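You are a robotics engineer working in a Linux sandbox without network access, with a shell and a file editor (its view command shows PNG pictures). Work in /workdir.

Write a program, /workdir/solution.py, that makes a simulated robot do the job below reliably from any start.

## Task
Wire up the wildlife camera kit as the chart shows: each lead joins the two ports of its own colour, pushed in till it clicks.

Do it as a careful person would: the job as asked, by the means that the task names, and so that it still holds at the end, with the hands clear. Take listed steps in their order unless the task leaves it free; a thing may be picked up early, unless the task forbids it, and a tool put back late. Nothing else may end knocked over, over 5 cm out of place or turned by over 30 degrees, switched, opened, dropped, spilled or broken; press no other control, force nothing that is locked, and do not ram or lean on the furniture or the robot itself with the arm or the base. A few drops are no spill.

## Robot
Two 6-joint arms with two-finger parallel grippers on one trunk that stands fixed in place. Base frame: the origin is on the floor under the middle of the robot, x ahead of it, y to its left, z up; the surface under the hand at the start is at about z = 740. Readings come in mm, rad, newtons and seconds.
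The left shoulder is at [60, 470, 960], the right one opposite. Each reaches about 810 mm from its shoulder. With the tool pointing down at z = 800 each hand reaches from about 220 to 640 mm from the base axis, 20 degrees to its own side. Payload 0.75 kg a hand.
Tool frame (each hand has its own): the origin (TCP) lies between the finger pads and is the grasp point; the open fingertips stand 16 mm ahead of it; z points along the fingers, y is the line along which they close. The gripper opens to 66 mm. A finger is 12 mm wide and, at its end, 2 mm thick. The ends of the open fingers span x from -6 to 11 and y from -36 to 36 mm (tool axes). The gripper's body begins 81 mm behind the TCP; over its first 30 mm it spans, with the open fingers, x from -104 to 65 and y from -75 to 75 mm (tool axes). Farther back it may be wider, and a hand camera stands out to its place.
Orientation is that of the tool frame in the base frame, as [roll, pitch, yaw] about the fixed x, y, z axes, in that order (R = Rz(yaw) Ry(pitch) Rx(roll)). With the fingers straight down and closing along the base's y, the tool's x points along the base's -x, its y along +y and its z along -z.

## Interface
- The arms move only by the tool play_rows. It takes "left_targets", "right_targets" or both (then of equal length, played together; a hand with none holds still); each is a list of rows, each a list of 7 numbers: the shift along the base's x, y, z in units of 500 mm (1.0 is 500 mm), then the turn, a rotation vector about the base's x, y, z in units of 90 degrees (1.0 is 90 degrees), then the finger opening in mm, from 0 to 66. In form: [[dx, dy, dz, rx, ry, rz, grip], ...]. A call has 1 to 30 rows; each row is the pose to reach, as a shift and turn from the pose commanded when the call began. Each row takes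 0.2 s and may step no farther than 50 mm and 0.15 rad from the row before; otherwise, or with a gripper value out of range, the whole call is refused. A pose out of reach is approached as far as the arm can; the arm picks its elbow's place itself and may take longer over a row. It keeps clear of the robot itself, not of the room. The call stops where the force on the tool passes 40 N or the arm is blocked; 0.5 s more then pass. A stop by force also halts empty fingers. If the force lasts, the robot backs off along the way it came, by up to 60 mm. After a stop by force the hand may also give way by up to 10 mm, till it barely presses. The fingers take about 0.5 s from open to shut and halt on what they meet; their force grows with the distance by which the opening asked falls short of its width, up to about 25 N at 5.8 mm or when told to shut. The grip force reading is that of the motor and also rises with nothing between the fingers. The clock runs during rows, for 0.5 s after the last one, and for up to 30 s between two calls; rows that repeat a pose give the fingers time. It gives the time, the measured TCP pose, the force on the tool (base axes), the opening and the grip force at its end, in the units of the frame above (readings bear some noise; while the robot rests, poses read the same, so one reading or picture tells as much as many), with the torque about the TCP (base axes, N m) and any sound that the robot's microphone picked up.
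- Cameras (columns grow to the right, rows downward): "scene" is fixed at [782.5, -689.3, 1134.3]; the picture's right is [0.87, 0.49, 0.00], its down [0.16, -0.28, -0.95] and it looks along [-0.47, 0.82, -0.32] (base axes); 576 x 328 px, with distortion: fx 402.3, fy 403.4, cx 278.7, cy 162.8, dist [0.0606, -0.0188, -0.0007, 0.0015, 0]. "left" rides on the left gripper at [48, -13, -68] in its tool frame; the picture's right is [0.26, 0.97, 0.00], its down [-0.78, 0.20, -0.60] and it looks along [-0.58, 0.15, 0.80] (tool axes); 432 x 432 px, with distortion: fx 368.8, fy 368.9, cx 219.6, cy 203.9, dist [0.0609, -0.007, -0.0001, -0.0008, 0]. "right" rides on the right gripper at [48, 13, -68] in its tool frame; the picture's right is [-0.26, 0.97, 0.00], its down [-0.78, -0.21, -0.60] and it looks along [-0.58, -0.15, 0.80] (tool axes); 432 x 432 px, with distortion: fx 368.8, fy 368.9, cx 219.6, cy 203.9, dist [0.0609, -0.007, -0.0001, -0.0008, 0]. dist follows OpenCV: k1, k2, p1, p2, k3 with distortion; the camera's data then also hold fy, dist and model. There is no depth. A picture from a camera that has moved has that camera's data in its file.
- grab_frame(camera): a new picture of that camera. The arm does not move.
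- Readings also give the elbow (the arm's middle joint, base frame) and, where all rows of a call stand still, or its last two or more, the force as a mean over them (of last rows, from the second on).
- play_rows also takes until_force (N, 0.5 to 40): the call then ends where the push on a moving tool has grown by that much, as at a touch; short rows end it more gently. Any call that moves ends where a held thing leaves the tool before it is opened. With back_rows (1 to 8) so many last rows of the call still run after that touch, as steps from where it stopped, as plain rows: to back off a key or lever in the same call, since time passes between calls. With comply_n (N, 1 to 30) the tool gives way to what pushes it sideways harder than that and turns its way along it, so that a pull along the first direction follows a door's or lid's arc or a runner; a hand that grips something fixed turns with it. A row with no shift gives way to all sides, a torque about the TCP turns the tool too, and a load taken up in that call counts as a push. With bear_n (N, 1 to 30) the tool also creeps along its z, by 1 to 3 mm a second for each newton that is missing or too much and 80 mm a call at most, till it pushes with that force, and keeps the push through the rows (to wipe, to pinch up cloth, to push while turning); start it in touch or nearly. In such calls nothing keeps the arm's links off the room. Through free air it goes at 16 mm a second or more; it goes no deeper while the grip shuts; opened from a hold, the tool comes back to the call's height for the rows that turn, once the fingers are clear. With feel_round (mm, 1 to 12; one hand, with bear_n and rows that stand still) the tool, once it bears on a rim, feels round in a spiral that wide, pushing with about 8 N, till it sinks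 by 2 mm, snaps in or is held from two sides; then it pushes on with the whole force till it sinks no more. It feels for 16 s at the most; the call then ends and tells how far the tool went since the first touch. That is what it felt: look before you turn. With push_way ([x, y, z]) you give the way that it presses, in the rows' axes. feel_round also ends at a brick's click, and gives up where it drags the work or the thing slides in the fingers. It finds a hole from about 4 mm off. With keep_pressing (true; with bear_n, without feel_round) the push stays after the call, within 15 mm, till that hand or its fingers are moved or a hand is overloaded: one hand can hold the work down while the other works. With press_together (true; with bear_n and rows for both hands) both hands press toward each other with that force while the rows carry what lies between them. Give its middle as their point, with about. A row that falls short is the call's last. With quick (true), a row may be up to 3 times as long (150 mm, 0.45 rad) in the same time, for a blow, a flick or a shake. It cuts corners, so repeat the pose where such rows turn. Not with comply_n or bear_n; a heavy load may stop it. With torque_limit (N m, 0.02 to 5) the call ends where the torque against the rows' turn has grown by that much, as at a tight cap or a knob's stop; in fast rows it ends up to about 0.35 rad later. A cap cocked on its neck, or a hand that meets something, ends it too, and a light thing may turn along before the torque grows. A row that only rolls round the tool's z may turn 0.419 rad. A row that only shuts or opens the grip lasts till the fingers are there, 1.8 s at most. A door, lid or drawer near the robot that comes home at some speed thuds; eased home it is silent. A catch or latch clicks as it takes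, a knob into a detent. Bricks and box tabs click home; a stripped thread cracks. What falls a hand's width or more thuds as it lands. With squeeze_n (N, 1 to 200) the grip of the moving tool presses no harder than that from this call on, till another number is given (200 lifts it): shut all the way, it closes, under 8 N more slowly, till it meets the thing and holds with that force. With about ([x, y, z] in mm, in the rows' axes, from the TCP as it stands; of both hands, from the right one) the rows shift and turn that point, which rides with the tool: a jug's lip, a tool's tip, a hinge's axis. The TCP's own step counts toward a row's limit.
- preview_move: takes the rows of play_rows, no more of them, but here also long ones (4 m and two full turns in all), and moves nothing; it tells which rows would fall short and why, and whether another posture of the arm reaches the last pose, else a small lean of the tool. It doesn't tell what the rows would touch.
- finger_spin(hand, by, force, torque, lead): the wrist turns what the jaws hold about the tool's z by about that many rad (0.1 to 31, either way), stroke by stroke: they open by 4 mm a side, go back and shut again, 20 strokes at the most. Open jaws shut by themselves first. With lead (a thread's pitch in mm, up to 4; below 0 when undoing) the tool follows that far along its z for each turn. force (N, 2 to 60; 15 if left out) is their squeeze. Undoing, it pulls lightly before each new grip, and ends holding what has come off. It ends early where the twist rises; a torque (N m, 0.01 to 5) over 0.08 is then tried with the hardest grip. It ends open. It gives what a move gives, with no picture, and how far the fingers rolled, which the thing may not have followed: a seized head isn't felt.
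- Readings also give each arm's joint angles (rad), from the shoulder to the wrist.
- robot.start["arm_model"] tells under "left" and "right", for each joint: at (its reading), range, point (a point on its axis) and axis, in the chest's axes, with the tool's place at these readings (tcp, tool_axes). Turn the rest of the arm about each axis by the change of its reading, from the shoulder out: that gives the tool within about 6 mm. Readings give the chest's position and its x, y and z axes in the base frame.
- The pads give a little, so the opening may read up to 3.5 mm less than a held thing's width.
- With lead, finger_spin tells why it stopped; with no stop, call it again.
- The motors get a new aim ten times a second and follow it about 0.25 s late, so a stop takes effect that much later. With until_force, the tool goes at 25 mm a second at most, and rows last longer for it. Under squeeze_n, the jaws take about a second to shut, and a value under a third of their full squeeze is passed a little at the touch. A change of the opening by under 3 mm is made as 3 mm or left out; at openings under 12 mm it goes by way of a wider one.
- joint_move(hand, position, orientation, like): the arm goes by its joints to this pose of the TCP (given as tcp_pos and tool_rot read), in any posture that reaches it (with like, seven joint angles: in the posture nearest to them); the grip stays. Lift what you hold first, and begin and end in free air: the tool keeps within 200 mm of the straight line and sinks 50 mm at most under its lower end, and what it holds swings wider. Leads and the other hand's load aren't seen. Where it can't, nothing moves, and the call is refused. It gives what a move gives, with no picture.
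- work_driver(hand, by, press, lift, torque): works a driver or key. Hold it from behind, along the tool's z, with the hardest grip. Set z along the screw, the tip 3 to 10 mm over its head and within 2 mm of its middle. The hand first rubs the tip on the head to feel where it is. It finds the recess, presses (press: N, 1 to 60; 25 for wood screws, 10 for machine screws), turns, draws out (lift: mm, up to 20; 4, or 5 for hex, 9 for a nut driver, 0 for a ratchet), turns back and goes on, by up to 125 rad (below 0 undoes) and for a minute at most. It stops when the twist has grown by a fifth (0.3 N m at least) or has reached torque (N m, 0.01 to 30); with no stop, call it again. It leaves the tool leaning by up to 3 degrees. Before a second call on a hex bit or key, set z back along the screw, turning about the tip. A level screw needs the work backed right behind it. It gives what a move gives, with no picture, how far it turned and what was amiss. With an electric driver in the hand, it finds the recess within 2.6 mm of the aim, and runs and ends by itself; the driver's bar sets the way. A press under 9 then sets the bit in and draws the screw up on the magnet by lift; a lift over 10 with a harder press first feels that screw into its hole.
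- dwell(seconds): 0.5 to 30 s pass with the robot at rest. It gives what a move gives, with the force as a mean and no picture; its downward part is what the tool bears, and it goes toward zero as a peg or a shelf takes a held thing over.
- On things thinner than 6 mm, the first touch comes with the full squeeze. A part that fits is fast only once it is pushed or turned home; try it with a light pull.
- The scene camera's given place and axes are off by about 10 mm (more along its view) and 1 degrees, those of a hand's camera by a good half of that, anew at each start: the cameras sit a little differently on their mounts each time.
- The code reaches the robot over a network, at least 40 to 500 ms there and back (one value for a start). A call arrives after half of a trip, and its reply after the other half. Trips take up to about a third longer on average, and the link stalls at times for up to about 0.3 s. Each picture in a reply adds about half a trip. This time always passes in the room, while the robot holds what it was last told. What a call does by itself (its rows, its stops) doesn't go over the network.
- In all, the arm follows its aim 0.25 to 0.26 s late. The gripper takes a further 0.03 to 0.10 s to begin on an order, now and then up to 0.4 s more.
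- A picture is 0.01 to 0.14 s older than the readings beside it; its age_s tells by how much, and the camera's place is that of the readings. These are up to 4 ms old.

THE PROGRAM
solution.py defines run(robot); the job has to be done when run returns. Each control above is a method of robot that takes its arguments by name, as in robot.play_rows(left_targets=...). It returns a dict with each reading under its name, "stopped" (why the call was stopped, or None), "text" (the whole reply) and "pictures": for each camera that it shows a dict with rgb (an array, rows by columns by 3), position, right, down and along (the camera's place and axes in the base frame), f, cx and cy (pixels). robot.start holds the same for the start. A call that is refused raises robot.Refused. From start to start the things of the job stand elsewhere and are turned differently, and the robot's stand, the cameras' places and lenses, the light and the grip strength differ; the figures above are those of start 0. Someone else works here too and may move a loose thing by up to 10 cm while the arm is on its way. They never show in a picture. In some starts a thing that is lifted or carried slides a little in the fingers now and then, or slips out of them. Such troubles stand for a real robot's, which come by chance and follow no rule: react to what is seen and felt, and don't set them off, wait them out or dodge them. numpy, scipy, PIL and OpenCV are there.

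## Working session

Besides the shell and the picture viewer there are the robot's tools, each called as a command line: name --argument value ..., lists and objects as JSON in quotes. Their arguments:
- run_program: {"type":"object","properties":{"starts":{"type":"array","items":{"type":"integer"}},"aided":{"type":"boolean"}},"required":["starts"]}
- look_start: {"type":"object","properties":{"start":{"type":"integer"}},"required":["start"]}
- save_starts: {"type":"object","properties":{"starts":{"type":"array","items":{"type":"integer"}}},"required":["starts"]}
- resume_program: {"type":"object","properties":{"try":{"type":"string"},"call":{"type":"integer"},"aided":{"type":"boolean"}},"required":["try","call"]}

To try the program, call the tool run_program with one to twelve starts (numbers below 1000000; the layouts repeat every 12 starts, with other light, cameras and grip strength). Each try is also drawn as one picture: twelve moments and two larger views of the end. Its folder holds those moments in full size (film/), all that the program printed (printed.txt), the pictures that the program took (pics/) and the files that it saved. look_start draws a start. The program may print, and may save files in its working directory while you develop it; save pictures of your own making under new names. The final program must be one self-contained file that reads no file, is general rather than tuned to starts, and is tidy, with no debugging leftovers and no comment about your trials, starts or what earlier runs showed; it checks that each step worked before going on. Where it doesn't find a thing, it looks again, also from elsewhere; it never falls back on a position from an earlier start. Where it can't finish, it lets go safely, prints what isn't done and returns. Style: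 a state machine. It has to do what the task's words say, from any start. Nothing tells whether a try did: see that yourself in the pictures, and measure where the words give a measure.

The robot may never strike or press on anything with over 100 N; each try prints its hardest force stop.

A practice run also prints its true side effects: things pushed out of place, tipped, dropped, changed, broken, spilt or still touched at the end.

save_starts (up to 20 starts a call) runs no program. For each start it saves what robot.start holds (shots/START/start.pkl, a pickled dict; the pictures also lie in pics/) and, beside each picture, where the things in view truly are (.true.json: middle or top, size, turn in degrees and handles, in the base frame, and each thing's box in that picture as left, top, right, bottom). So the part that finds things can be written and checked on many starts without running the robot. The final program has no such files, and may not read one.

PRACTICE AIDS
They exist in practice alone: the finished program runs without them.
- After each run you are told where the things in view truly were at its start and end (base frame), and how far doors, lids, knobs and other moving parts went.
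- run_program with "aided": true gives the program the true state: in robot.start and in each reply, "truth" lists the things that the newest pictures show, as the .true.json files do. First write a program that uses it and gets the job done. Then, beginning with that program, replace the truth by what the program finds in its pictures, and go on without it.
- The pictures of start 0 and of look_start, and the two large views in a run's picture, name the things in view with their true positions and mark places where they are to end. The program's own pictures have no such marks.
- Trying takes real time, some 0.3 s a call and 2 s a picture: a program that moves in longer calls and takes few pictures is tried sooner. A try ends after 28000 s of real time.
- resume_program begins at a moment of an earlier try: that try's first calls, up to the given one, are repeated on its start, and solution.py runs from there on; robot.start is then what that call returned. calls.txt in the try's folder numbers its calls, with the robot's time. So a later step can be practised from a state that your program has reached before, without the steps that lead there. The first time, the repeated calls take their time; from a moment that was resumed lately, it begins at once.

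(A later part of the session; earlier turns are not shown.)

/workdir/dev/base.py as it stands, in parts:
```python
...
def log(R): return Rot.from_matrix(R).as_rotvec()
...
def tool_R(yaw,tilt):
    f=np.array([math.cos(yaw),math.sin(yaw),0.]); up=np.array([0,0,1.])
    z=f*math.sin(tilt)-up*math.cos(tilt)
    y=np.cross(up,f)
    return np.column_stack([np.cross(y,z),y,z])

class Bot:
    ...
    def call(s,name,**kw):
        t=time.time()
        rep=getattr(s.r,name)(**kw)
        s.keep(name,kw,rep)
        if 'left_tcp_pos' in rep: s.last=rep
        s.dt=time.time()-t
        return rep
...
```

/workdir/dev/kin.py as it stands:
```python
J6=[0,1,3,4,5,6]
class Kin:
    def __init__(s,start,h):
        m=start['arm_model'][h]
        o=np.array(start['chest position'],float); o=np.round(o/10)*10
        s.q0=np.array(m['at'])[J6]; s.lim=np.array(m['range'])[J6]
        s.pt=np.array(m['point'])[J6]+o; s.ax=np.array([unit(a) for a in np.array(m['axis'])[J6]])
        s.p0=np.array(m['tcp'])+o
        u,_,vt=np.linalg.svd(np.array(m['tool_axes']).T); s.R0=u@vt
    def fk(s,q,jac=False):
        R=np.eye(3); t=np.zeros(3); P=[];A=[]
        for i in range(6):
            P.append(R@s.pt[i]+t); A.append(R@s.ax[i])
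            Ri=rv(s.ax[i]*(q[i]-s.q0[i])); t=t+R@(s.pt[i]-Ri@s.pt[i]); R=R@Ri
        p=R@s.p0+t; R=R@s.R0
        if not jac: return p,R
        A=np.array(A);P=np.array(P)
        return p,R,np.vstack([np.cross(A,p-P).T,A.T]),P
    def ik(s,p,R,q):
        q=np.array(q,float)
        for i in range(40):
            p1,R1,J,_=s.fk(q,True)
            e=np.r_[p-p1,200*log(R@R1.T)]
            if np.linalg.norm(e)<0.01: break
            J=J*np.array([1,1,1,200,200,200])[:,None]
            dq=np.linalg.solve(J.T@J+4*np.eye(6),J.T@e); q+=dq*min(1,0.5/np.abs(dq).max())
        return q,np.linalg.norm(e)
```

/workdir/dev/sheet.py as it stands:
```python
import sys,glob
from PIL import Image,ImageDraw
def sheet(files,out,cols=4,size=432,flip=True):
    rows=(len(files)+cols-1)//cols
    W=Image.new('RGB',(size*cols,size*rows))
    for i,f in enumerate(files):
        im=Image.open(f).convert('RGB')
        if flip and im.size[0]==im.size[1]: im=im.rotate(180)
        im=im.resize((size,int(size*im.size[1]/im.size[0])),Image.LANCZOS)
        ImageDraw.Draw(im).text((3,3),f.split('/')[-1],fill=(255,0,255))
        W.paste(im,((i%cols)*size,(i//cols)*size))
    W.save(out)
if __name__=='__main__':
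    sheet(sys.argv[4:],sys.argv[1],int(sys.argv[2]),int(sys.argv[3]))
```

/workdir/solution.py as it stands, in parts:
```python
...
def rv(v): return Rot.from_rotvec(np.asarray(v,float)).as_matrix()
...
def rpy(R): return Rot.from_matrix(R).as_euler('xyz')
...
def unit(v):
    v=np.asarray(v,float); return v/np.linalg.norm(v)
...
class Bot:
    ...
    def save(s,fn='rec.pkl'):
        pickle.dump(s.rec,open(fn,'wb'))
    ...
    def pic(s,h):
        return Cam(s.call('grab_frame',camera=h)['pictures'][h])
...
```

```bash
cd /workdir
cat > dev/vis.py <<'EOF'
COLOURS=('yellow','red','blue','green')
HUE={'red':(2,11),'yellow':(49,9),'green':(130,26),'blue':(219,11)}
SAT={'red':.55,'yellow':.48,'green':.33,'blue':.47}
PIN={'red':30.,'yellow':30.,'green':14.,'blue':14.}
BODY=np.array([15.,7.5,7.5]); ROUND=2.0; RING=13.0

class View:
    def __init__(s,pic,gain=None):
        s.p=np.array(pic['position'],float)
        u,_,vt=np.linalg.svd(np.column_stack([pic['right'],pic['down'],pic['along']]).astype(float)); s.R=u@vt
        s.K=np.array([[pic['f'],0,pic['cx']],[0,pic.get('fy',pic['f']),pic['cy']],[0,0,1.]])
        s.d=np.array(pic.get('dist',[0]*5),float); s.f=pic['f']
        rgb=np.asarray(pic['rgb'])[...,:3]
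        s.h,s.w=rgb.shape[:2]
        rgb=cv2.undistort(rgb,s.K,s.d).astype(np.float32)
        rgb=cv2.GaussianBlur(rgb,(0,0),0.8)
        if gain is None:
            top=rgb.max(2); grey=(top>60)&(top<240)&(top-rgb.min(2)<0.3*top)
            g=np.median(rgb[grey],0) if grey.sum()>2000 else np.ones(3)
            gain=(g.mean()/g)**0.8
        s.gain=gain; s.rgb=(rgb*gain).astype(np.float32)
        s.hsv=cv2.cvtColor(s.rgb/255,cv2.COLOR_RGB2HSV)
    def proj(s,P):
        Q=(np.asarray(P)-s.p)@s.R
        return Q[...,:2]/np.maximum(Q[...,2:],1e-3)*s.K[[0,1],[0,1]]+s.K[:2,2]
    def depth(s,P): return (np.asarray(P)-s.p)@s.R[:,2]
    def rays(s,uv):
        n=(np.asarray(uv,float)-s.K[:2,2])/s.K[[0,1],[0,1]]
        return np.concatenate([n,np.ones(n.shape[:-1]+(1,))],-1)@s.R.T
    def hit(s,uv,z):
        d=s.rays(uv); return s.p+d*((z-s.p[2])/np.minimum(d[...,2:],-1e-3))
    def inside(s,uv,m=2):
        return (uv[...,0]>m)&(uv[...,0]<s.w-1-m)&(uv[...,1]>m)&(uv[...,1]<s.h-1-m)
    def mask(s,c):
        h,w=HUE[c]; dh=np.abs((s.hsv[...,0]-h+180)%360-180)
        return ((dh<w)&(s.hsv[...,1]>SAT[c])&(s.hsv[...,1]*s.hsv[...,2]>0.09)).astype(np.uint8)
    def chroma(s,c):
        r,g,b=s.rgb[...,0],s.rgb[...,1],s.rgb[...,2]
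        if c=='yellow': return np.maximum(np.minimum(r,g)-b-np.maximum(0,2*np.abs(r-g-0.1*r)-0.3*r),0)
        if c=='red': return np.maximum(r-np.maximum(g,b),0)
        if c=='green': return np.maximum(g-np.maximum(r,b),0)
        return np.maximum(b-np.maximum(r,g),0)

def sample(img,uv):
    uv=np.asarray(uv,np.float32); flat=uv.reshape(-1,uv.shape[-2] if uv.ndim>1 else 1,2)
    out=cv2.remap(img,flat,None,cv2.INTER_LINEAR,borderMode=cv2.BORDER_REPLICATE)
    return out.reshape(uv.shape[:-1]+img.shape[2:])

def find_edges(v,chroma,uv,n,reach):
    """Along each outward normal, the place where the colour ends."""
    t=np.arange(-reach-3,reach+3.01,0.5)
    prof=sample(chroma,uv[:,None]+t[None,:,None]*n[:,None])
    inner,outer=prof[:,:-12],prof[:,12:]
    fall=(prof[:,4:-8]-prof[:,8:-4])
    tt=t[6:-6]
    good=(outer<0.5*inner)&(inner>14)
    score=np.where(good,fall*(1-0.4*(tt/reach)**2),0)
    k=score.argmax(1); i=np.arange(len(uv))
    ok=score[i,k]>6
    win=prof[i[:,None],k[:,None]+np.arange(13)]
    hi,lo=win[:,:3].mean(1),win[:,-3:].mean(1)
    frac=np.clip((win[:,1:-1]-lo[:,None])/np.maximum(hi-lo,1)[:,None],0,1)
    at=tt[k]-2.75+0.5*frac.sum(1)
    e=uv+at[:,None]*n
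    return e,ok&v.inside(e,4)

def plug_outline(v,p,R,body=None,rnd=None):
    """Points on the silhouette of a plug's body (own frame: x toward the pin) and their outward picture normals."""
    body=BODY if body is None else body; rnd=ROUND if rnd is None else rnd
    eye=R.T@(v.p-p)
    C=np.array([[a,b,c] for a in(-1,1) for b in(-1,1) for c in(-1,1)])*(body-rnd)
    uv=v.proj(p+C@R.T)
    hull=cv2.convexHull(uv.astype(np.float32),returnPoints=False).ravel()
    X=[];N=[]
    for a,b in zip(hull,np.roll(hull,-1)):
        m=unit(np.cross(C[a]-eye,C[b]-eye))
        if m@C[a]<0: m=-m
        k=int(np.clip(np.linalg.norm(uv[a]-uv[b])/4,1,12))
        for t in (np.arange(k)+0.5)/k:
            X.append(C[a]+t*(C[b]-C[a])+rnd*m); N.append(m)
    X=np.array(X);N=np.array(N)
    uv=v.proj(p+X@R.T); n=v.proj(p+(X+0.1*N)@R.T)-uv; n/=np.linalg.norm(n,axis=1)[:,None]
    tail=np.array([[x,0,0] for x in np.arange(-16.,-45,-3)])
    D=X-eye; D/=np.linalg.norm(D,axis=1)[:,None]
    gap=np.linalg.norm(np.cross(tail[None]-eye,D[:,None]),axis=2).min(1)
    keep=gap>5.2
    return X[keep],n[keep]

def ring_outline(v,p,R,count=48,radius=None):
    a=np.arange(count)*2*np.pi/count
    X=np.column_stack([0*a,np.cos(a),np.sin(a)])*(RING if radius is None else radius)
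    t=np.column_stack([0*a,-np.sin(a),np.cos(a)])
    uv=v.proj(p+X@R.T); d=v.proj(p+(X+0.1*t)@R.T)-uv
    n=np.column_stack([d[:,1],-d[:,0]]); n/=np.linalg.norm(n,axis=1)[:,None]
    n*=np.sign(((uv-v.proj(p))*n).sum(1))[:,None]
    return X,n

class Fit: pass
def fit_outline(v,c,outline,p0,R0,sig_p,sig_r,reach=(10,6,3,3),axes=np.eye(3),hidden=None):
    """Pose (near p0, R0, as far as the sigmas along the given axes allow) at which an outline lies on the colour's edges."""
    chroma=v.chroma(c); x=np.zeros(6)
    sig=np.r_[sig_p,sig_r]
    def pose(x): return p0+axes@x[:3],rv(axes@x[3:])@R0
    for r in reach:
        p,R=pose(x); X,n=outline(v,p,R); uv=v.proj(p+X@R.T)
        seen=v.inside(uv,4)
        if hidden is not None: seen&=sample(hidden,uv)<0.5
        e,ok=find_edges(v,chroma,uv,n,r); ok&=seen
        if hidden is not None: ok&=sample(hidden,e)<0.5
        if ok.sum()<6: return None
        total=seen.sum(); X,n,e=X[ok],n[ok],e[ok]
        for it in range(6):
            p,R=pose(x); W=X@R.T; uv=v.proj(p+W); res=((uv-e)*n).sum(1)
            J=np.column_stack([((v.proj(p+W+0.01*d)-uv)*n).sum(1)/0.01 for d in list(axes.T)+[np.cross(a,W) for a in axes.T]])
            scale=max(0.6,r/3*(2 if it<2 else 1))if r>3 else (1.5 if it<2 else 0.7)
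            w=1/(1+(res/scale)**2)**2/0.6**2
            H=J.T@(J*w[:,None])+np.diag(sig**-2.)
            x-=np.linalg.solve(H,J.T@(w*res)+x*sig**-2.)
    f=Fit(); f.p,f.R=pose(x); f.x=x; good=np.abs(res)<1.3
    f.X,f.n,f.e=X[good],n[good],e[good]; f.share=good.sum()/max(total,1); f.count=int(good.sum())
    f.rms=float(np.sqrt(np.mean(res[good]**2))) if good.any() else 9.; f.sd=np.sqrt(np.diag(np.linalg.inv(H)))
    return f

def level(yaw): return rv([0,0,yaw])

def plug_pattern():
    g=lambda xs,ys,zs: np.array([[x,y,z] for x in xs for y in ys for z in zs],float)
    on=g(np.linspace(-12,12,5),(-4.5,0,4.5),(0,5))
    boot=g((-18,-21,-24,-28),(0,),(0,))
    return on,boot

def find_plugs(v,c,z):
    """Plugs of one colour that lie on the table (axis at height z): list of (score, middle, yaw)."""
    m=v.mask(c); m=cv2.morphologyEx(m,cv2.MORPH_CLOSE,np.ones((3,3),np.uint8))
    dist=cv2.distanceTransform(m,cv2.DIST_L2,5)
    vv,uu=np.nonzero((dist>=cv2.dilate(dist,np.ones((7,7))))&(dist>3))
    if not len(uu): return []
    P=v.hit(np.column_stack([uu,vv]),z); half=dist[vv,uu]*v.depth(P)/v.f
    order=[i for i in np.argsort(-half) if 4.8<half[i]<13 and v.depth(P[i])<700]
    mf=m.astype(np.float32); on,boot=plug_pattern(); found=[]; tried=[]
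    for i in order:
        if any(np.linalg.norm(P[i]-q)<14 for q in tried): continue
        tried.append(P[i]); best=None
        for yaw in np.radians(np.arange(0,360,10)):
            R=level(yaw); X,n=plug_outline(v,P[i],R)
            px=v.f/v.depth(P[i])
            shifts=P[i]+np.array([[a,b,0] for a in np.arange(-9,9.1,3) for b in(-2,0,2)])@R.T
            rim=v.proj(shifts[:,None]+X@R.T)
            a=sample(mf,rim-1.8*px*n).mean(1); b=sample(mf,rim+2.2*px*n).mean(1)
            t=sample(mf,v.proj(shifts[:,None]+boot@R.T)).mean(1)
            core=sample(mf,v.proj(shifts[:,None]+on@R.T)).mean(1)
            nose=sample(mf,v.proj(shifts[:,None]+(boot*-1+[6,0,0])@R.T)).mean(1)
            sc=0.7*(a-b)+0.3*(t-nose)-(1-core); k=sc.argmax()
            if best is None or sc[k]>best[0]: best=(float(sc[k]),shifts[k],yaw)
        if best[0]>0.55 and not any(np.linalg.norm(best[1]-q[1])<14 for q in found): found.append(best)
    return found

def find_rings(v,c,z):
    """Port rings of one colour: list of (middle at height z, ellipse)."""
    m=v.mask(c); out=[]
    cs,_=cv2.findContours(cv2.morphologyEx(m,cv2.MORPH_CLOSE,np.ones((3,3),np.uint8)),cv2.RETR_EXTERNAL,cv2.CHAIN_APPROX_NONE)
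    for k in cs:
        if len(k)<24 or not v.inside(k[:,0],2).all(): continue
        (u,w),(a,b),ang=el=cv2.fitEllipse(k)
        a,b=min(a,b)+1,max(a,b)+1
        if not 0.92<(cv2.contourArea(k)+len(k)*0.55)/(np.pi*a*b/4)<1.08 or a<0.3*b: continue
        P=v.hit([u,w],z); size=b*v.depth(P)/v.f/2
        if not 0.7<size/RING<1.35: continue
        ch=v.chroma(c); inside=np.zeros_like(m); cv2.ellipse(inside,((u,w),(el[1][0]*.7,el[1][1]*.7),ang),1,-1)
        centre=np.zeros_like(m); cv2.circle(centre,(round(u),round(w)),max(2,round(a*0.1)),1,-1)
        if ch[centre>0].min()>0.72*np.median(ch[inside>0]): continue
        out.append((P,el))
    return out
EOF
cat > dev/draw.py <<'EOF'
from PIL import Image
def canvas(v,k=2):
    return np.ascontiguousarray(cv2.resize(v.rgb.clip(0,255).astype(np.uint8),None,fx=k,fy=k,interpolation=cv2.INTER_CUBIC))
def dots(im,uv,col,k=2,r=1):
    for q in np.atleast_2d(uv):
        if np.abs(q).max()<5000: cv2.circle(im,tuple(int(x) for x in np.round((q+.5)*k-.5)),r,col,-1)
def tile(ims,out,cols=3,size=None):
    ims=[i[::-1,::-1] for i in ims]
    while len(ims)%cols: ims.append(np.zeros_like(ims[0]))
    W=Image.fromarray(np.vstack([np.hstack(ims[i:i+cols]) for i in range(0,len(ims),cols)]))
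    if size: W=W.resize((size,int(size*W.size[1]/W.size[0])),Image.LANCZOS)
    W.save(out)
EOF
cat > dev/a5.py <<'EOF'
for f in('base','vis','kin','draw'): exec(open(f'dev/{f}.py').read())
np.set_printoptions(suppress=True,precision=2,linewidth=190)
rec=pickle.load(open('runs/004_start5/rec.pkl','rb'))
pics=[r[2]['pictures']['left'] for r in rec if r[0]=='grab_frame' and r[1]['camera']=='left']
ims=[]
for k in range(9):
    v=View(pics[k]); im=canvas(v); t=time.time()
    for c in COLOURS:
        for sc,p,yaw in find_plugs(v,c,747.5):
            f=fit_outline(v,c,plug_outline,p,level(yaw),[10,10,10],[.05,.05,.2])
            if f is None: continue
            print(k,c,round(sc,2),f.p,np.degrees(rpy(f.R)),'share %.2f rms %.2f'%(f.share,f.rms),f.sd[:3],np.degrees(f.sd[3:]))
            X,n=plug_outline(v,f.p,f.R); dots(im,v.proj(f.p+X@f.R.T),(255,255,255),r=2); dots(im,f.e,(255,0,255))
            dots(im,v.proj(f.p+np.array([[15+PIN[c],0,0],[-25,0,0]])@f.R.T),(0,255,255),r=2)
        for p,el in find_rings(v,c,775):
            f=fit_outline(v,c,ring_outline,p,level(0),[30,30,30],[.001,.2,.2])
            print(k,'ring',c,f.p,np.degrees(rpy(f.R)),'share %.2f rms %.2f'%(f.share,f.rms),f.sd[:3],np.degrees(f.sd[3:])); dots(im,f.e,(255,0,255))
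    print('t',time.time()-t)
    if k in(1,3,4,5,6,7): ims.append(im)
tile(ims,'pics/s.png',3,1800)
EOF
python3 dev/a5.py
```

```text
0 red 1.0 [376.1   99.69 742.97] [ 0.7   0.01 91.09] share 1.00 rms 0.25 [0.2  0.24 0.75] [2.59 2.19 0.35]
0 green 0.9 [414.64 175.13 739.02] [-1.44  0.49 94.76] share 1.00 rms 0.16 [0.22 0.61 0.85] [1.44 1.09 0.59]
t 0.18578100204467773
1 red 0.98 [375.84 100.7  742.72] [-1.77  0.6  91.21] share 1.00 rms 0.20 [0.07 0.26 0.69] [2.15 0.7  0.29]
t 0.1750476360321045
2 green 0.96 [414.94 173.24 741.65] [-3.15  0.26 94.77] share 1.00 rms 0.16 [0.08 0.43 1.31] [2.47 0.95 0.34]
t 0.19577550888061523
3 green 0.81 [414.28 174.   740.64] [-2.68  1.47 95.1 ] share 1.00 rms 0.26 [0.07 0.3  0.8 ] [2.22 0.75 0.29]
t 0.1482253074645996
4 ring yellow [471.6  242.19 765.36] [-0.01  1.16 -0.82] share 1.00 rms 0.02 [1.35 0.67 0.53] [0.06 1.08 1.08]
4 red 0.58 [552.15 100.54 744.17] [   0.55    0.83 -171.73] share 0.47 rms 0.23 [9.1  1.72 3.02] [2.48 2.05 2.22]
4 ring red [468.83 118.42 770.13] [-0.01  1.04 -0.81] share 1.00 rms 0.06 [1.17 0.17 0.43] [0.06 1.58 1.57]
4 green 0.81 [412.19 171.13 734.67] [ 0.45  1.68 92.87] share 0.94 rms 0.16 [0.98 0.34 0.81] [1.61 2.65 2.04]
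t 0.6350288391113281
5 yellow 0.66 [596.9  314.73 746.27] [-1.32 -0.44 54.38] share 0.67 rms 0.34 [8.03 4.61 1.55] [1.82 2.4  2.65]
5 ring yellow [484.84 247.65 763.45] [  0.24  -1.58 -17.09] share 0.71 rms 0.42 [1.84 1.   0.51] [0.06 1.3  0.83]
5 red 0.73 [642.53  88.49 747.44] [ -0.53   0.84 127.59] share 0.50 rms 0.41 [7.   1.37 1.31] [2.01 2.17 5.86]
5 ring red [470.8  119.93 770.66] [0.01 2.15 0.48] share 0.81 rms 0.14 [0.74 0.15 0.17] [0.06 1.68 2.14]
5 green 0.7 [410.99 172.11 737.42] [ 1.3   1.51 93.06] share 0.90 rms 0.17 [0.59 0.25 0.47] [0.89 1.95 1.21]
t 0.7702066898345947
6 red 0.74 [637.95 152.37 746.55] [  0.36  -0.14 140.5 ] share 0.57 rms 0.38 [7.61 1.76 1.4 ] [2.36 2.22 8.5 ]
6 ring red [470.48 118.89 768.1 ] [-0.    1.   -0.46] share 1.00 rms 0.06 [1.16 0.19 0.24] [0.06 2.13 2.14]
t 0.6183364391326904
7 ring yellow [472.43   9.79 773.37] [-0.    0.07 -0.38] share 1.00 rms 0.05 [1.68 0.2  1.06] [0.06 1.15 1.15]
7 ring red [473.22 114.69 768.32] [-0.    0.43 -0.13] share 1.00 rms 0.04 [1.76 1.03 1.15] [0.06 0.98 0.97]
7 ring red [472.9  -36.   775.05] [-0.    0.45 -0.66] share 1.00 rms 0.04 [1.56 0.18 0.97] [0.06 1.13 1.13]
7 ring blue [474.84 -82.08 775.82] [-0.01  1.67 -0.64] share 0.91 rms 0.14 [7.65 1.96 4.79] [0.06 3.16 1.84]
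t 0.578155517578125
8 ring yellow [473.11  10.25 773.36] [-0.    0.09 -0.46] share 1.00 rms 0.04 [1.68 0.2  1.06] [0.06 1.15 1.15]
8 ring red [473.24 114.93 768.74] [-0.   -0.06  0.06] share 1.00 rms 0.06 [1.76 1.03 1.15] [0.06 0.97 0.97]
8 ring red [473.41 -35.55 775.14] [-0.    0.57 -0.63] share 1.00 rms 0.06 [1.58 0.18 0.98] [0.06 1.15 1.14]
t 0.45865321159362793
```

View /workdir/pics/s.png

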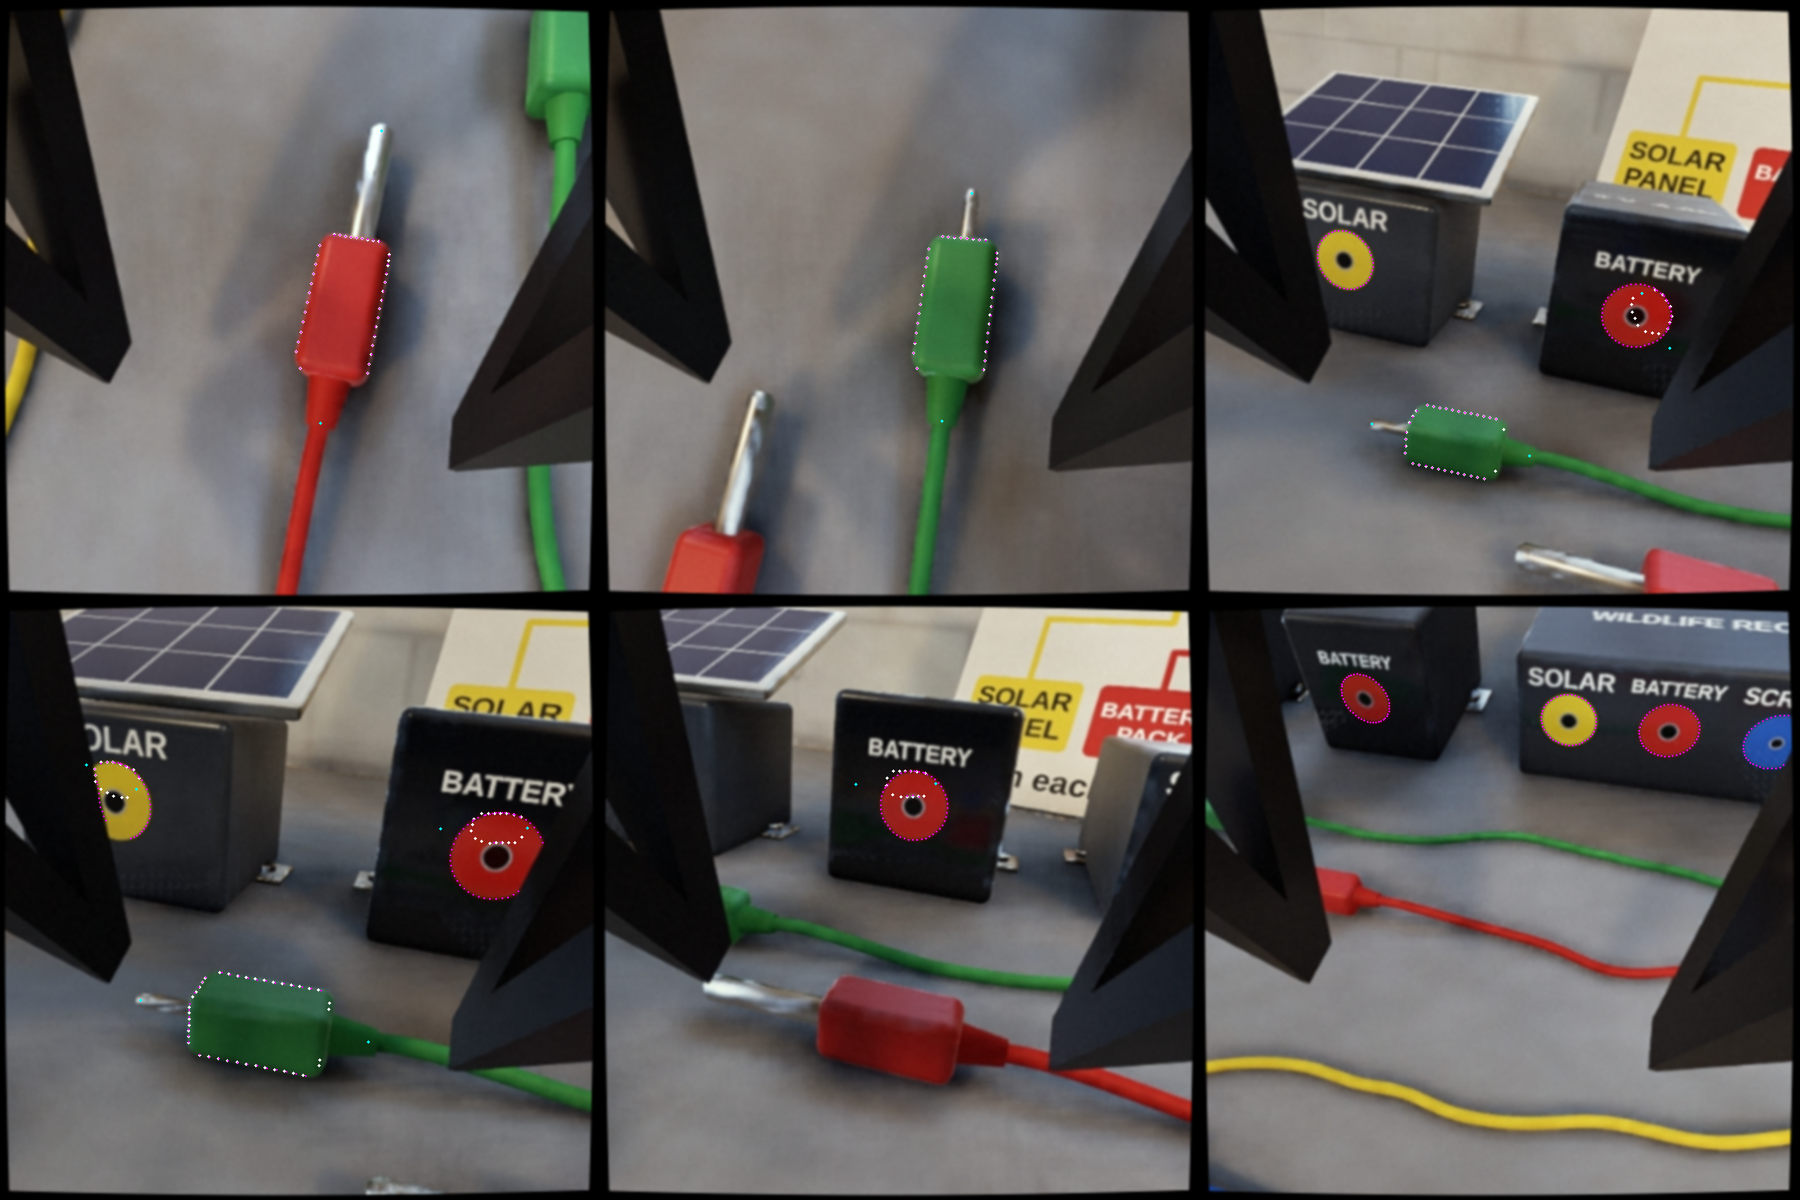

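```bash
cd /workdir; cat > dev/mov.py <<'EOF'
def wrap(a): return (a+np.pi)%(2*np.pi)-np.pi
def heading(R): return math.atan2(-R[0,1],R[1,1])
class Arm:
    def __init__(s,bot,h):
        s.b=bot; s.h=h; s.K=Kin(bot.last,h); s.grip=66.
        s.play=np.array([3,15,8,3,3,3])*1e-3; s.side=np.zeros(6)
    def pose(s): return s.b.pose(s.h)
    def q(s): return np.array(s.b.last[s.h+'_joint angles'])[J6]
    def bearing(s,p): return math.atan2(p[1]-s.K.pt[0][1],p[0]-s.K.pt[0][0])
    def unwrap(s,p,R):
        b=s.bearing(p-200*R[:,2]); return b+wrap(heading(R)-b)
    def send(s,poses,hold=0,**kw):
        p0,R0=s.pose()
        rows=[[float(x) for x in (*((p-p0)/500),*(log(R@R0.T)/(np.pi/2)),s.grip)] for p,R in poses]
        return s.b.call('play_rows',**{s.h+'_targets':rows+rows[-1:]*hold},**kw)
    def go(s,p,R,step=30,turn=0.11,**kw):
        while True:
            p0,R0=s.pose(); y0,y1=s.unwrap(p0,R0),s.unwrap(p,R)
            B0=level(-y0)@R0; d=log(level(-y1)@R@B0.T)
            n=int(max(1,math.ceil(np.linalg.norm(p-p0)/step),math.ceil(math.hypot(y1-y0,np.linalg.norm(d))/turn)))
            poses=[(p0+(p-p0)*t,level(y0+(y1-y0)*t)@rv(d*t)@B0) for t in np.arange(1,min(n,26)+1)/n]
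            rep=s.send(poses,**kw)
            if n<=26 or rep['stopped']: return rep
    def reach(s,p,R):
        b=s.bearing(p-200*R[:,2]); sg=-s.K.ax[0][2]
        q=np.array([-sg*b,0.7,1.1,0,1.2,sg*wrap(heading(R)-b)]); q[5]*=s.K.ax[5][2]*sg/abs(s.K.ax[5][2])
        q,e=s.K.ik(p,R,q)
        return q,e<0.5 and (q>s.K.lim[:,0]+0.08).all() and (q<s.K.lim[:,1]-0.08).all() and q[2]>0.3 and q[4]>0.2
    def joints(s,dq,n=3,**kw):
        q=s.q(); p0,R0=s.pose(); pa,Ra=s.K.fk(q); poses=[]
        for t in np.arange(1,n+1)/n:
            pb,Rb=s.K.fk(q+t*dq); poses.append((p0+pb-pa,Rb@Ra.T@R0))
        return s.send(poses,**kw)
EOF
cat > dev/exp3.py <<'EOF'
def run(robot):
    b=Bot(robot); np.set_printoptions(suppress=True,precision=1)
    A={h:Arm(b,h) for h in('left','right')}
    T=[t for t in robot.start['truth'] if t['name']=='blue lead'][0]
    c=np.array(T['corners']); d=c[2]-c[0]; d=unit(d*np.sign(d[1])); fw=np.array([d[1],-d[0],0]); o=np.array(T['centre']); o[2]=740
    ty=math.atan2(fw[1],fw[0]); print('table yaw',math.degrees(ty))
    park={'left':np.array([260,450,1060.]),'right':np.array([260,-450,1060.])}
    for h in A: A[h].go(park[h],tool_R(0,0))
    rng=np.random.default_rng(1)
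    for h,a in A.items():
        n=0
        while n<24:
            yaw=ty+(rng.uniform(-.7,.7) if n%3 else rng.uniform(-1.7,1.7)); tilt=rng.uniform(-.3,.5) if n%3 else rng.uniform(-.5,.1)
            R=tool_R(yaw,tilt); aim=o+fw*rng.uniform(130,210)+d*rng.uniform(-200,200)+[0,0,20]
            look=R@np.array([-.58,0,.8]); z=rng.uniform(830,930); p=aim+look*(z-aim[2])/look[2]
            if (p-o)@fw>(70 if z<900 else 110) or p[0]<275 or not a.reach(p,R)[1] or p[1]*(1 if h=='left' else -1)<-150: continue
            n+=1
            p0,R0=a.pose()
            a.go(np.r_[p0[:2],930],R0); a.go(np.r_[p[:2],930],R); rep=a.go(p,R)
            b.call('grab_frame',camera=h)
            if rep['stopped']: print('stopped',rep['stopped'])
            if n%5==0:
                dq=np.array([30,-60,40,30,30,30])*1e-3; out=[]
                for sg in(1,-1,1):
                    q=a.q(); a.joints(sg*dq); out.append((np.abs(dq)-np.abs(a.q()-q))*500)
                    if len(out)==2: b.call('grab_frame',camera=h)
                print(h,a.q(),'play',out[1],out[2]); b.call('grab_frame',camera=h)
        p0,R0=a.pose(); a.go(np.r_[p0[:2],950],R0); a.go(park[h],tool_R(0,0))
    b.save()
EOF
cat dev/base.py dev/vis.py dev/kin.py dev/mov.py dev/exp3.py > solution.py; python3 - <<'EOF'
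exec(open('/workdir/solution.py').read())
np.set_printoptions(suppress=True,precision=2)
class R: pass
r=R(); r.start=pickle.load(open('/workdir/shots/5/start.pkl','rb'))
b=Bot(r)
for h in('left','right'):
    a=Arm(b,h); print(a.q(),a.reach(*a.pose()))
    for y in(-2,-1,0,1,2): print(y,a.reach(np.array([400,0,800.]),tool_R(y,.3)))
EOF
```

```text
[0.94 0.45 1.07 0.   1.63 0.93] (array([0.94, 0.45, 1.07, 0.  , 1.63, 0.93]), np.True_)
-2 (array([ 0.85,  0.91,  1.03,  0.31,  1.1 , -1.27]), np.True_)
-1 (array([ 0.94,  0.79,  1.26,  0.03,  0.79, -0.08]), np.True_)
0 (array([ 1.03,  0.88,  1.07, -0.3 ,  1.05,  1.16]), np.True_)
1 (array([ 1.04,  1.27,  0.31, -0.27,  1.7 ,  2.02]), np.False_)
2 (array([ 0.96,  1.37,  0.1 , -0.05,  1.96,  2.95]), np.False_)
[0.69 0.03 1.51 0.   1.62 0.68] (array([0.68, 0.03, 1.51, 0.  , 1.62, 0.68]), np.True_)
-2 (array([ 0.96,  1.37,  0.1 , -0.05,  1.96,  2.95]), np.False_)
-1 (array([ 1.04,  1.27,  0.31, -0.27,  1.7 ,  2.02]), np.False_)
0 (array([ 1.03,  0.88,  1.07, -0.3 ,  1.05,  1.16]), np.True_)
1 (array([ 0.94,  0.79,  1.26,  0.03,  0.79, -0.08]), np.True_)
2 (array([ 0.85,  0.91,  1.03,  0.31,  1.1 , -1.27]), np.True_)
```

run_program --starts '[0,3,18]' --aided true

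```text
start 0: the program ran to its end; ended at 285 s after 238 calls; force stops 0; side effects: none; picture: runs/006_start0/film.png
truly, at the start (base frame, mm): blue lead middle [337.0, -89.0, 744.0]; blue plug middle [224.0, 20.0, 747.0], turned -47.0 degrees; blue plug middle [450.0, -197.0, 747.0], turned -44.0 degrees; yellow lead middle [371.0, -44.0, 743.0]; yellow plug middle [228.0, 116.0, 747.0], turned -55.0 degrees; yellow plug middle [515.0, -204.0, 747.0], turned -48.0 degrees; red lead middle [365.0, 113.0, 744.0]; red plug middle [258.0, 239.0, 747.0], turned -53.0 degrees; red plug middle [474.0, -10.0, 747.0], turned -56.0 degrees; green lead middle [497.0, 3.0, 743.0]; green plug middle [363.0, 161.0, 747.0], turned -58.0 degrees; green plug middle [638.0, -149.0, 747.0], turned -50.0 degrees; wiring chart middle [641.0, 300.0, 873.0], turned -34.0 degrees
truly, at the end (base frame, mm): blue lead middle [337.0, -89.0, 744.0]; blue plug middle [224.0, 20.0, 747.0], turned -47.0 degrees; blue plug middle [450.0, -197.0, 747.0], turned -44.0 degrees; yellow lead middle [371.0, -44.0, 743.0]; yellow plug middle [228.0, 116.0, 747.0], turned -55.0 degrees; yellow plug middle [515.0, -204.0, 747.0], turned -48.0 degrees; red lead middle [365.0, 113.0, 744.0]; red plug middle [258.0, 239.0, 747.0], turned -53.0 degrees; red plug middle [474.0, -10.0, 747.0], turned -56.0 degrees; green lead middle [497.0, 3.0, 743.0]; green plug middle [363.0, 161.0, 747.0], turned -58.0 degrees; green plug middle [638.0, -149.0, 747.0], turned -50.0 degrees
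table yaw 46.075129710597004
left [1.  0.5 1.3 0.2 1.2 2. ] play [ 1.  16.  12.5  3.5  2.  -2. ] [ 0.  16.  11.5  5.5  3.5 -2. ]
left [0.9 0.6 1.2 0.4 1.5 1.4] play [ 1.  14.5  9.5  6.   3.5 -2.5] [-0.  11.   3.5  6.   5.5 -0.5]
left [1.  0.8 0.9 0.1 1.5 1.6] play [-1.  19.5 18.5  2.5 -3.5  0.5] [ 0.  10.5 -1.5  3.5  9.5  2. ]
left [ 1.2  0.7  1.1 -0.2  1.4  1.9] play [ 2.5 25.5 20.   2.5 -6.5  4.5] [ 1.5 17.5  4.   1.5  0.5  2. ]
right [ 1.   0.4  1.6  0.1  0.8 -0.2] play [ 3.  14.  11.5  3.  -1.5 -0.5] [ 2.  15.  11.5  4.5  1.  -1.5]
right [1.1 0.9 0.5 0.  1.8 1. ] play [-0.5 24.  15.5  6.5 -5.   2. ] [ -0.   29.    8.5   4.  -20.    1. ]
right [1.1 0.5 1.3 0.  1.1 0.1] play [ 2.5 15.  10.   3.   2.5  2. ] [ 2.5 16.  12.   3.   2.   5.5]
right [ 0.8  0.4  1.7 -0.1  0.8  0.3] play [ 0.5 16.   9.5  4.5 -1.  -0.5] [ 3.  16.   8.5  2.   1.   4.5]

start 3: the program ran to its end; ended at 222 s after 238 calls; force stops 1, the hardest at 40 N; side effects: none; picture: runs/006_start3/film.png
truly, at the start (base frame, mm): blue lead middle [309.0, 36.0, 744.0]; blue plug middle [424.0, 142.0, 747.0], turned -141.0 degrees; yellow lead middle [465.0, 12.0, 744.0]; yellow plug middle [596.0, 182.0, 747.0], turned -134.0 degrees; yellow plug middle [337.0, -160.0, 748.0], turned -129.0 degrees; red lead middle [332.0, -45.0, 744.0]; red plug middle [456.0, 64.0, 747.0], turned -137.0 degrees; green lead middle [382.0, -88.0, 743.0]; green plug middle [529.0, 55.0, 747.0], turned -139.0 degrees; green plug middle [231.0, -227.0, 747.0], turned -138.0 degrees; wiring chart middle [608.0, -397.0, 873.0], turned -141.0 degrees
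truly, at the end (base frame, mm): blue lead middle [309.0, 36.0, 744.0]; blue plug middle [424.0, 142.0, 747.0], turned -141.0 degrees; yellow lead middle [465.0, 12.0, 744.0]; yellow plug middle [596.0, 182.0, 747.0], turned -134.0 degrees; yellow plug middle [337.0, -160.0, 748.0], turned -129.0 degrees; red lead middle [332.0, -45.0, 744.0]; red plug middle [456.0, 64.0, 747.0], turned -137.0 degrees; green lead middle [382.0, -88.0, 743.0]; green plug middle [529.0, 55.0, 747.0], turned -139.0 degrees; green plug middle [231.0, -227.0, 747.0], turned -138.0 degrees; wiring chart middle [608.0, -397.0, 873.0], turned -141.0 degrees
table yaw -47.302878945987004
left [1.  0.9 0.7 0.  1.6 0.3] play [ 3.5 19.  11.   1.5  3.   5.5] [ 2.5 18.   6.   3.   3.   3.5]
left [ 1.   0.6  1.1  0.   1.5 -0. ] play [ 1.5 16.   7.   3.5  3.5  2. ] [ 1.5 17.   8.   2.5  1.   2. ]
left [ 1.   0.4  1.7  0.1  0.8 -0.2] play [ 2.5 12.5  7.   4.5  7.   1. ] [ 2.5 13.5  7.   5.5  4.5 -0.5]
left [ 0.9  0.4  1.7  0.2  0.7 -0.4] play [ 5.  16.   8.5  1.5  3.   7. ] [ 3.5 14.   6.   2.   5.5  3.5]
right [0.9 0.5 1.2 0.2 1.4 1.6] play [ 0.5 16.  13.   6.   2.  -0.5] [ 0.5 16.5 10.   6.   3.5  1. ]
stopped stopped in row 2 (right hand): the arm was blocked; the commanded pose is now the measured one
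stopped stopped in row 4 (right hand): the arm was blocked; the commanded pose is now the measured one
right [0.9 1.1 0.3 0.1 2.1 1.9] play [  2.   26.  -12.5  -0.5 -24.   -1.5] [ 0.   2.5 12.   1.5  2.   2. ]
right [1.  0.8 0.8 0.1 1.5 2.4] play [ 2.  17.  11.5  2.   2.   5.5] [ 2.5 16.   7.  -0.5  3.5  5.5]
right [ 1.   0.3  1.6 -0.   1.2  1.2] play [-0.  16.  12.   5.5  3.5  2. ] [ 3.  14.5  9.5  3.   4.5  4.5]

start 18: the program ran to its end; ended at 250 s after 238 calls; force stops 0; side effects: none; picture: runs/006_start18/film.png
truly, at the start (base frame, mm): blue lead middle [272.0, -62.0, 744.0]; blue plug middle [269.0, -219.0, 747.0], turned -91.0 degrees; yellow lead middle [302.0, 116.0, 743.0]; yellow plug middle [327.0, -97.0, 747.0], turned -84.0 degrees; red lead middle [450.0, 54.0, 744.0]; red plug middle [450.0, 219.0, 747.0], turned -89.0 degrees; red plug middle [450.0, -111.0, 747.0], turned -93.0 degrees; green lead middle [402.0, 38.0, 743.0]; green plug middle [407.0, 245.0, 747.0], turned -98.0 degrees; green plug middle [397.0, -169.0, 747.0], turned -95.0 degrees; wiring chart middle [761.0, 14.0, 873.0], turned -105.0 degrees
truly, at the end (base frame, mm): blue lead middle [272.0, -62.0, 744.0]; yellow lead middle [302.0, 116.0, 743.0]; yellow plug middle [327.0, -97.0, 747.0], turned -84.0 degrees; red lead middle [450.0, 54.0, 744.0]; red plug middle [450.0, 219.0, 747.0], turned -89.0 degrees; red plug middle [450.0, -111.0, 747.0], turned -93.0 degrees; green lead middle [402.0, 38.0, 743.0]; green plug middle [407.0, 245.0, 747.0], turned -98.0 degrees; green plug middle [397.0, -169.0, 747.0], turned -95.0 degrees
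table yaw -0.6510603802294862
left [1.1 0.9 0.6 0.  1.7 1.2] play [-0.  19.  11.   3.5 -2.  -1. ] [-0.5 18.   8.5  3.5 -0.5 -1. ]
left [1.1 0.6 1.2 0.  1.4 0.6] play [ 2.  18.  13.5  3.5  2.   3.5] [ 3.  16.   9.5  2.5  6.5  4.5]
left [ 1.3  0.9  0.7 -0.2  1.4  1.1] play [ 0.5 15.   4.   4.5  4.5 -1. ] [ 0.5 20.  13.   4.5  1.   3.5]
left [0.9 0.8 0.9 0.2 1.6 1.3] play [-0.  17.  11.5  6.   2.5 -0. ] [ 1.  13.5  6.   5.5  4.5  1.5]
right [0.9 0.6 1.2 0.1 1.5 0.7] play [ 2.  18.5 11.5  1.   3.   2. ] [ 0.5 13.5  5.5  4.   4.5  0.5]
right [0.6 0.1 1.8 0.1 1.3 0.6] play [ 0.5 10.   8.5  5.5  2.5 -2.5] [ 2.   9.   5.   4.5  5.5 -1. ]
right [ 1.2  0.9  0.6 -0.   1.7  1.6] play [-0.5 28.5 14.   4.5 -8.5  3.5] [ 1.  20.   7.   3.5  2.   4.5]
right [ 1.3  0.9  0.6 -0.2  1.7  1.9] play [-1.5 17.5 12.   4.5 -5.   1. ] [-1.  14.   6.   3.5 -1.   0. ]
```

```bash
cd /workdir; cat > dev/a6.py <<'EOF'
for f in('base','vis','kin','mov','draw'): exec(open(f'dev/{f}.py').read())
np.set_printoptions(suppress=True,precision=2,linewidth=190)
rec=pickle.load(open('runs/006_start3/rec.pkl','rb'))
for i,(n,kw,r) in enumerate(rec):
    if r.get('stopped'):
        print(i,rec[i-1][2].get('right_tcp_pos'),r['right_tcp_pos'],r['right_tool_rot'],r['right_joint angles'],r['right_contact_force'],r['left_tcp_pos'],np.array(kw['right_targets'][-1][:3])*500,r['stopped'])
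def observe(run):
    rec=pickle.load(open(f'runs/{run}/rec.pkl','rb'))
    plugs={}
    for n,kw,r in rec:
        for t in r.get('truth',[]):
            if 'plug' in t['name']: plugs[(t['name'].split()[0],tuple(t['centre']))]=t
    out=[]
    T=[t for t in rec[0][2]['truth'] if t['name']=='blue lead'][0]
    c=np.array(T['corners']); d=c[2]-c[0]; d=unit(d*np.sign(d[1])); ty=math.atan2(-d[0],d[1]); o=np.array(T['centre'])
    PL=[]
    for (c,ctr),t in plugs.items():
        a=np.radians(t['yaw']); u=np.array([np.cos(a),np.sin(a),0]); 
        lead=[x for n,kw,r in rec for x in r.get('truth',[]) if x['name']==c+' lead'][0]
        if u@(np.array(ctr)-lead['centre'])<0: u=-u
        PL.append((c,np.array(ctr)+[0,0,.4]-u*(PIN[c]-10)/2,math.atan2(u[1],u[0]),t['tilt']))
    for n,kw,r in rec:
        if n=='play_rows': last=r
        if n!='grab_frame': continue
        h=kw['camera']; v=View(r['pictures'][h]); obs=[]
        for c in COLOURS:
            for p,el in find_rings(v,c,775):
                f=fit_outline(v,c,ring_outline,p,level(ty),[30,30,30],[.001,.1,.15])
                if f and f.share>.95 and f.rms<.25: obs.append(('ring',c,f.p,f.R,f.X[::2],f.n[::2],f.e[::2]))
            for sc,p,yaw in find_plugs(v,c,747.5):
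                k=[i for i,P in enumerate(PL) if P[0]==c and np.linalg.norm(P[1]-p)<45 and abs(wrap(P[2]-yaw))<.4]
                if not k or sc<.8: continue
                f=fit_outline(v,c,plug_outline,p,level(yaw),[10,10,10],[.04,.04,.2])
                if f and f.share>.9 and f.rms<.4 and v.inside(v.proj(f.p),20): obs.append(('plug',k[0],f.p,f.R,f.X,f.n,f.e))
        out.append(dict(h=h,p=v.p,R=v.R,K=v.K,obs=obs,rep={k:x for k,x in last.items() if k!='truth'}))
    pickle.dump((PL,out,{k:x for k,x in rec[0][2].items() if k!='pictures'},ty),open(f'dev/obs_{run}.pkl','wb'))
    print(run,len(out),[len(o['obs']) for o in out])
for run in('006_start0','006_start3','006_start18'): observe(run)
EOF
time python3 dev/a6.py
```

```text
160 [401.5, -18.4, 906.0] [394.4, -21.9, 895.0] [-2.96, -0.026, 2.152] [0.901, 1.161, 0.0, 0.187, 0.089, 1.957, 1.913] [0.8, 2.0, 3.1] [264.0, 448.7, 1078.3] [2.38 8.14 0.57] stopped in row 2 (right hand): the arm was blocked; the commanded pose is now the measured one
163 [395.0, -21.3, 895.5] [379.7, -38.1, 902.6] [-2.861, 0.014, 2.166] [0.906, 1.161, 0.0, 0.178, 0.084, 2.075, 1.913] [6.0, 8.7, 8.9] [264.0, 448.7, 1078.2] [-83.75 -80.4   34.5 ] stopped in row 3 (right hand): the force on the tool passed its limit at 40 N (the readings are from after the stop); the commanded pose is now the measured one
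164 [379.7, -38.1, 902.6] [370.6, -49.3, 906.7] [-2.789, 0.038, 2.175] [0.908, 1.157, 0.0, 0.183, 0.084, 2.147, 1.915] [4.6, 6.2, 10.7] [264.0, 448.8, 1078.1] [-68.45 -63.6    4.48] stopped in row 4 (right hand): the arm was blocked; the commanded pose is now the measured one
006_start0 64 [4, 6, 5, 5, 5, 5, 5, 5, 4, 5, 4, 6, 6, 8, 5, 5, 6, 6, 5, 4, 5, 6, 5, 6, 6, 5, 5, 5, 5, 5, 4, 5, 5, 2, 7, 5, 5, 5, 5, 5, 3, 3, 4, 6, 7, 6, 5, 3, 3, 6, 5, 5, 6, 4, 7, 3, 6, 4, 4, 2, 4, 6, 4, 5]
006_start3 64 [2, 4, 4, 6, 4, 4, 5, 4, 7, 5, 5, 6, 6, 6, 4, 5, 2, 4, 5, 5, 6, 5, 6, 4, 4, 4, 4, 5, 6, 5, 6, 6, 7, 3, 5, 4, 4, 4, 4, 5, 5, 4, 4, 6, 3, 5, 4, 5, 5, 3, 5, 5, 6, 5, 4, 4, 5, 6, 6, 6, 4, 5, 4, 5]
006_start18 64 [4, 2, 5, 6, 4, 4, 6, 4, 4, 4, 4, 5, 5, 4, 5, 7, 5, 4, 4, 4, 5, 4, 5, 4, 5, 6, 5, 6, 2, 6, 4, 5, 5, 3, 3, 4, 4, 4, 5, 2, 2, 1, 4, 1, 1, 1, 4, 2, 5, 2, 7, 7, 7, 3, 5, 5, 5, 6, 6, 6, 5, 5, 2, 5]
real	2m12.094s
user	2m11.926s
sys	0m0.906s
```

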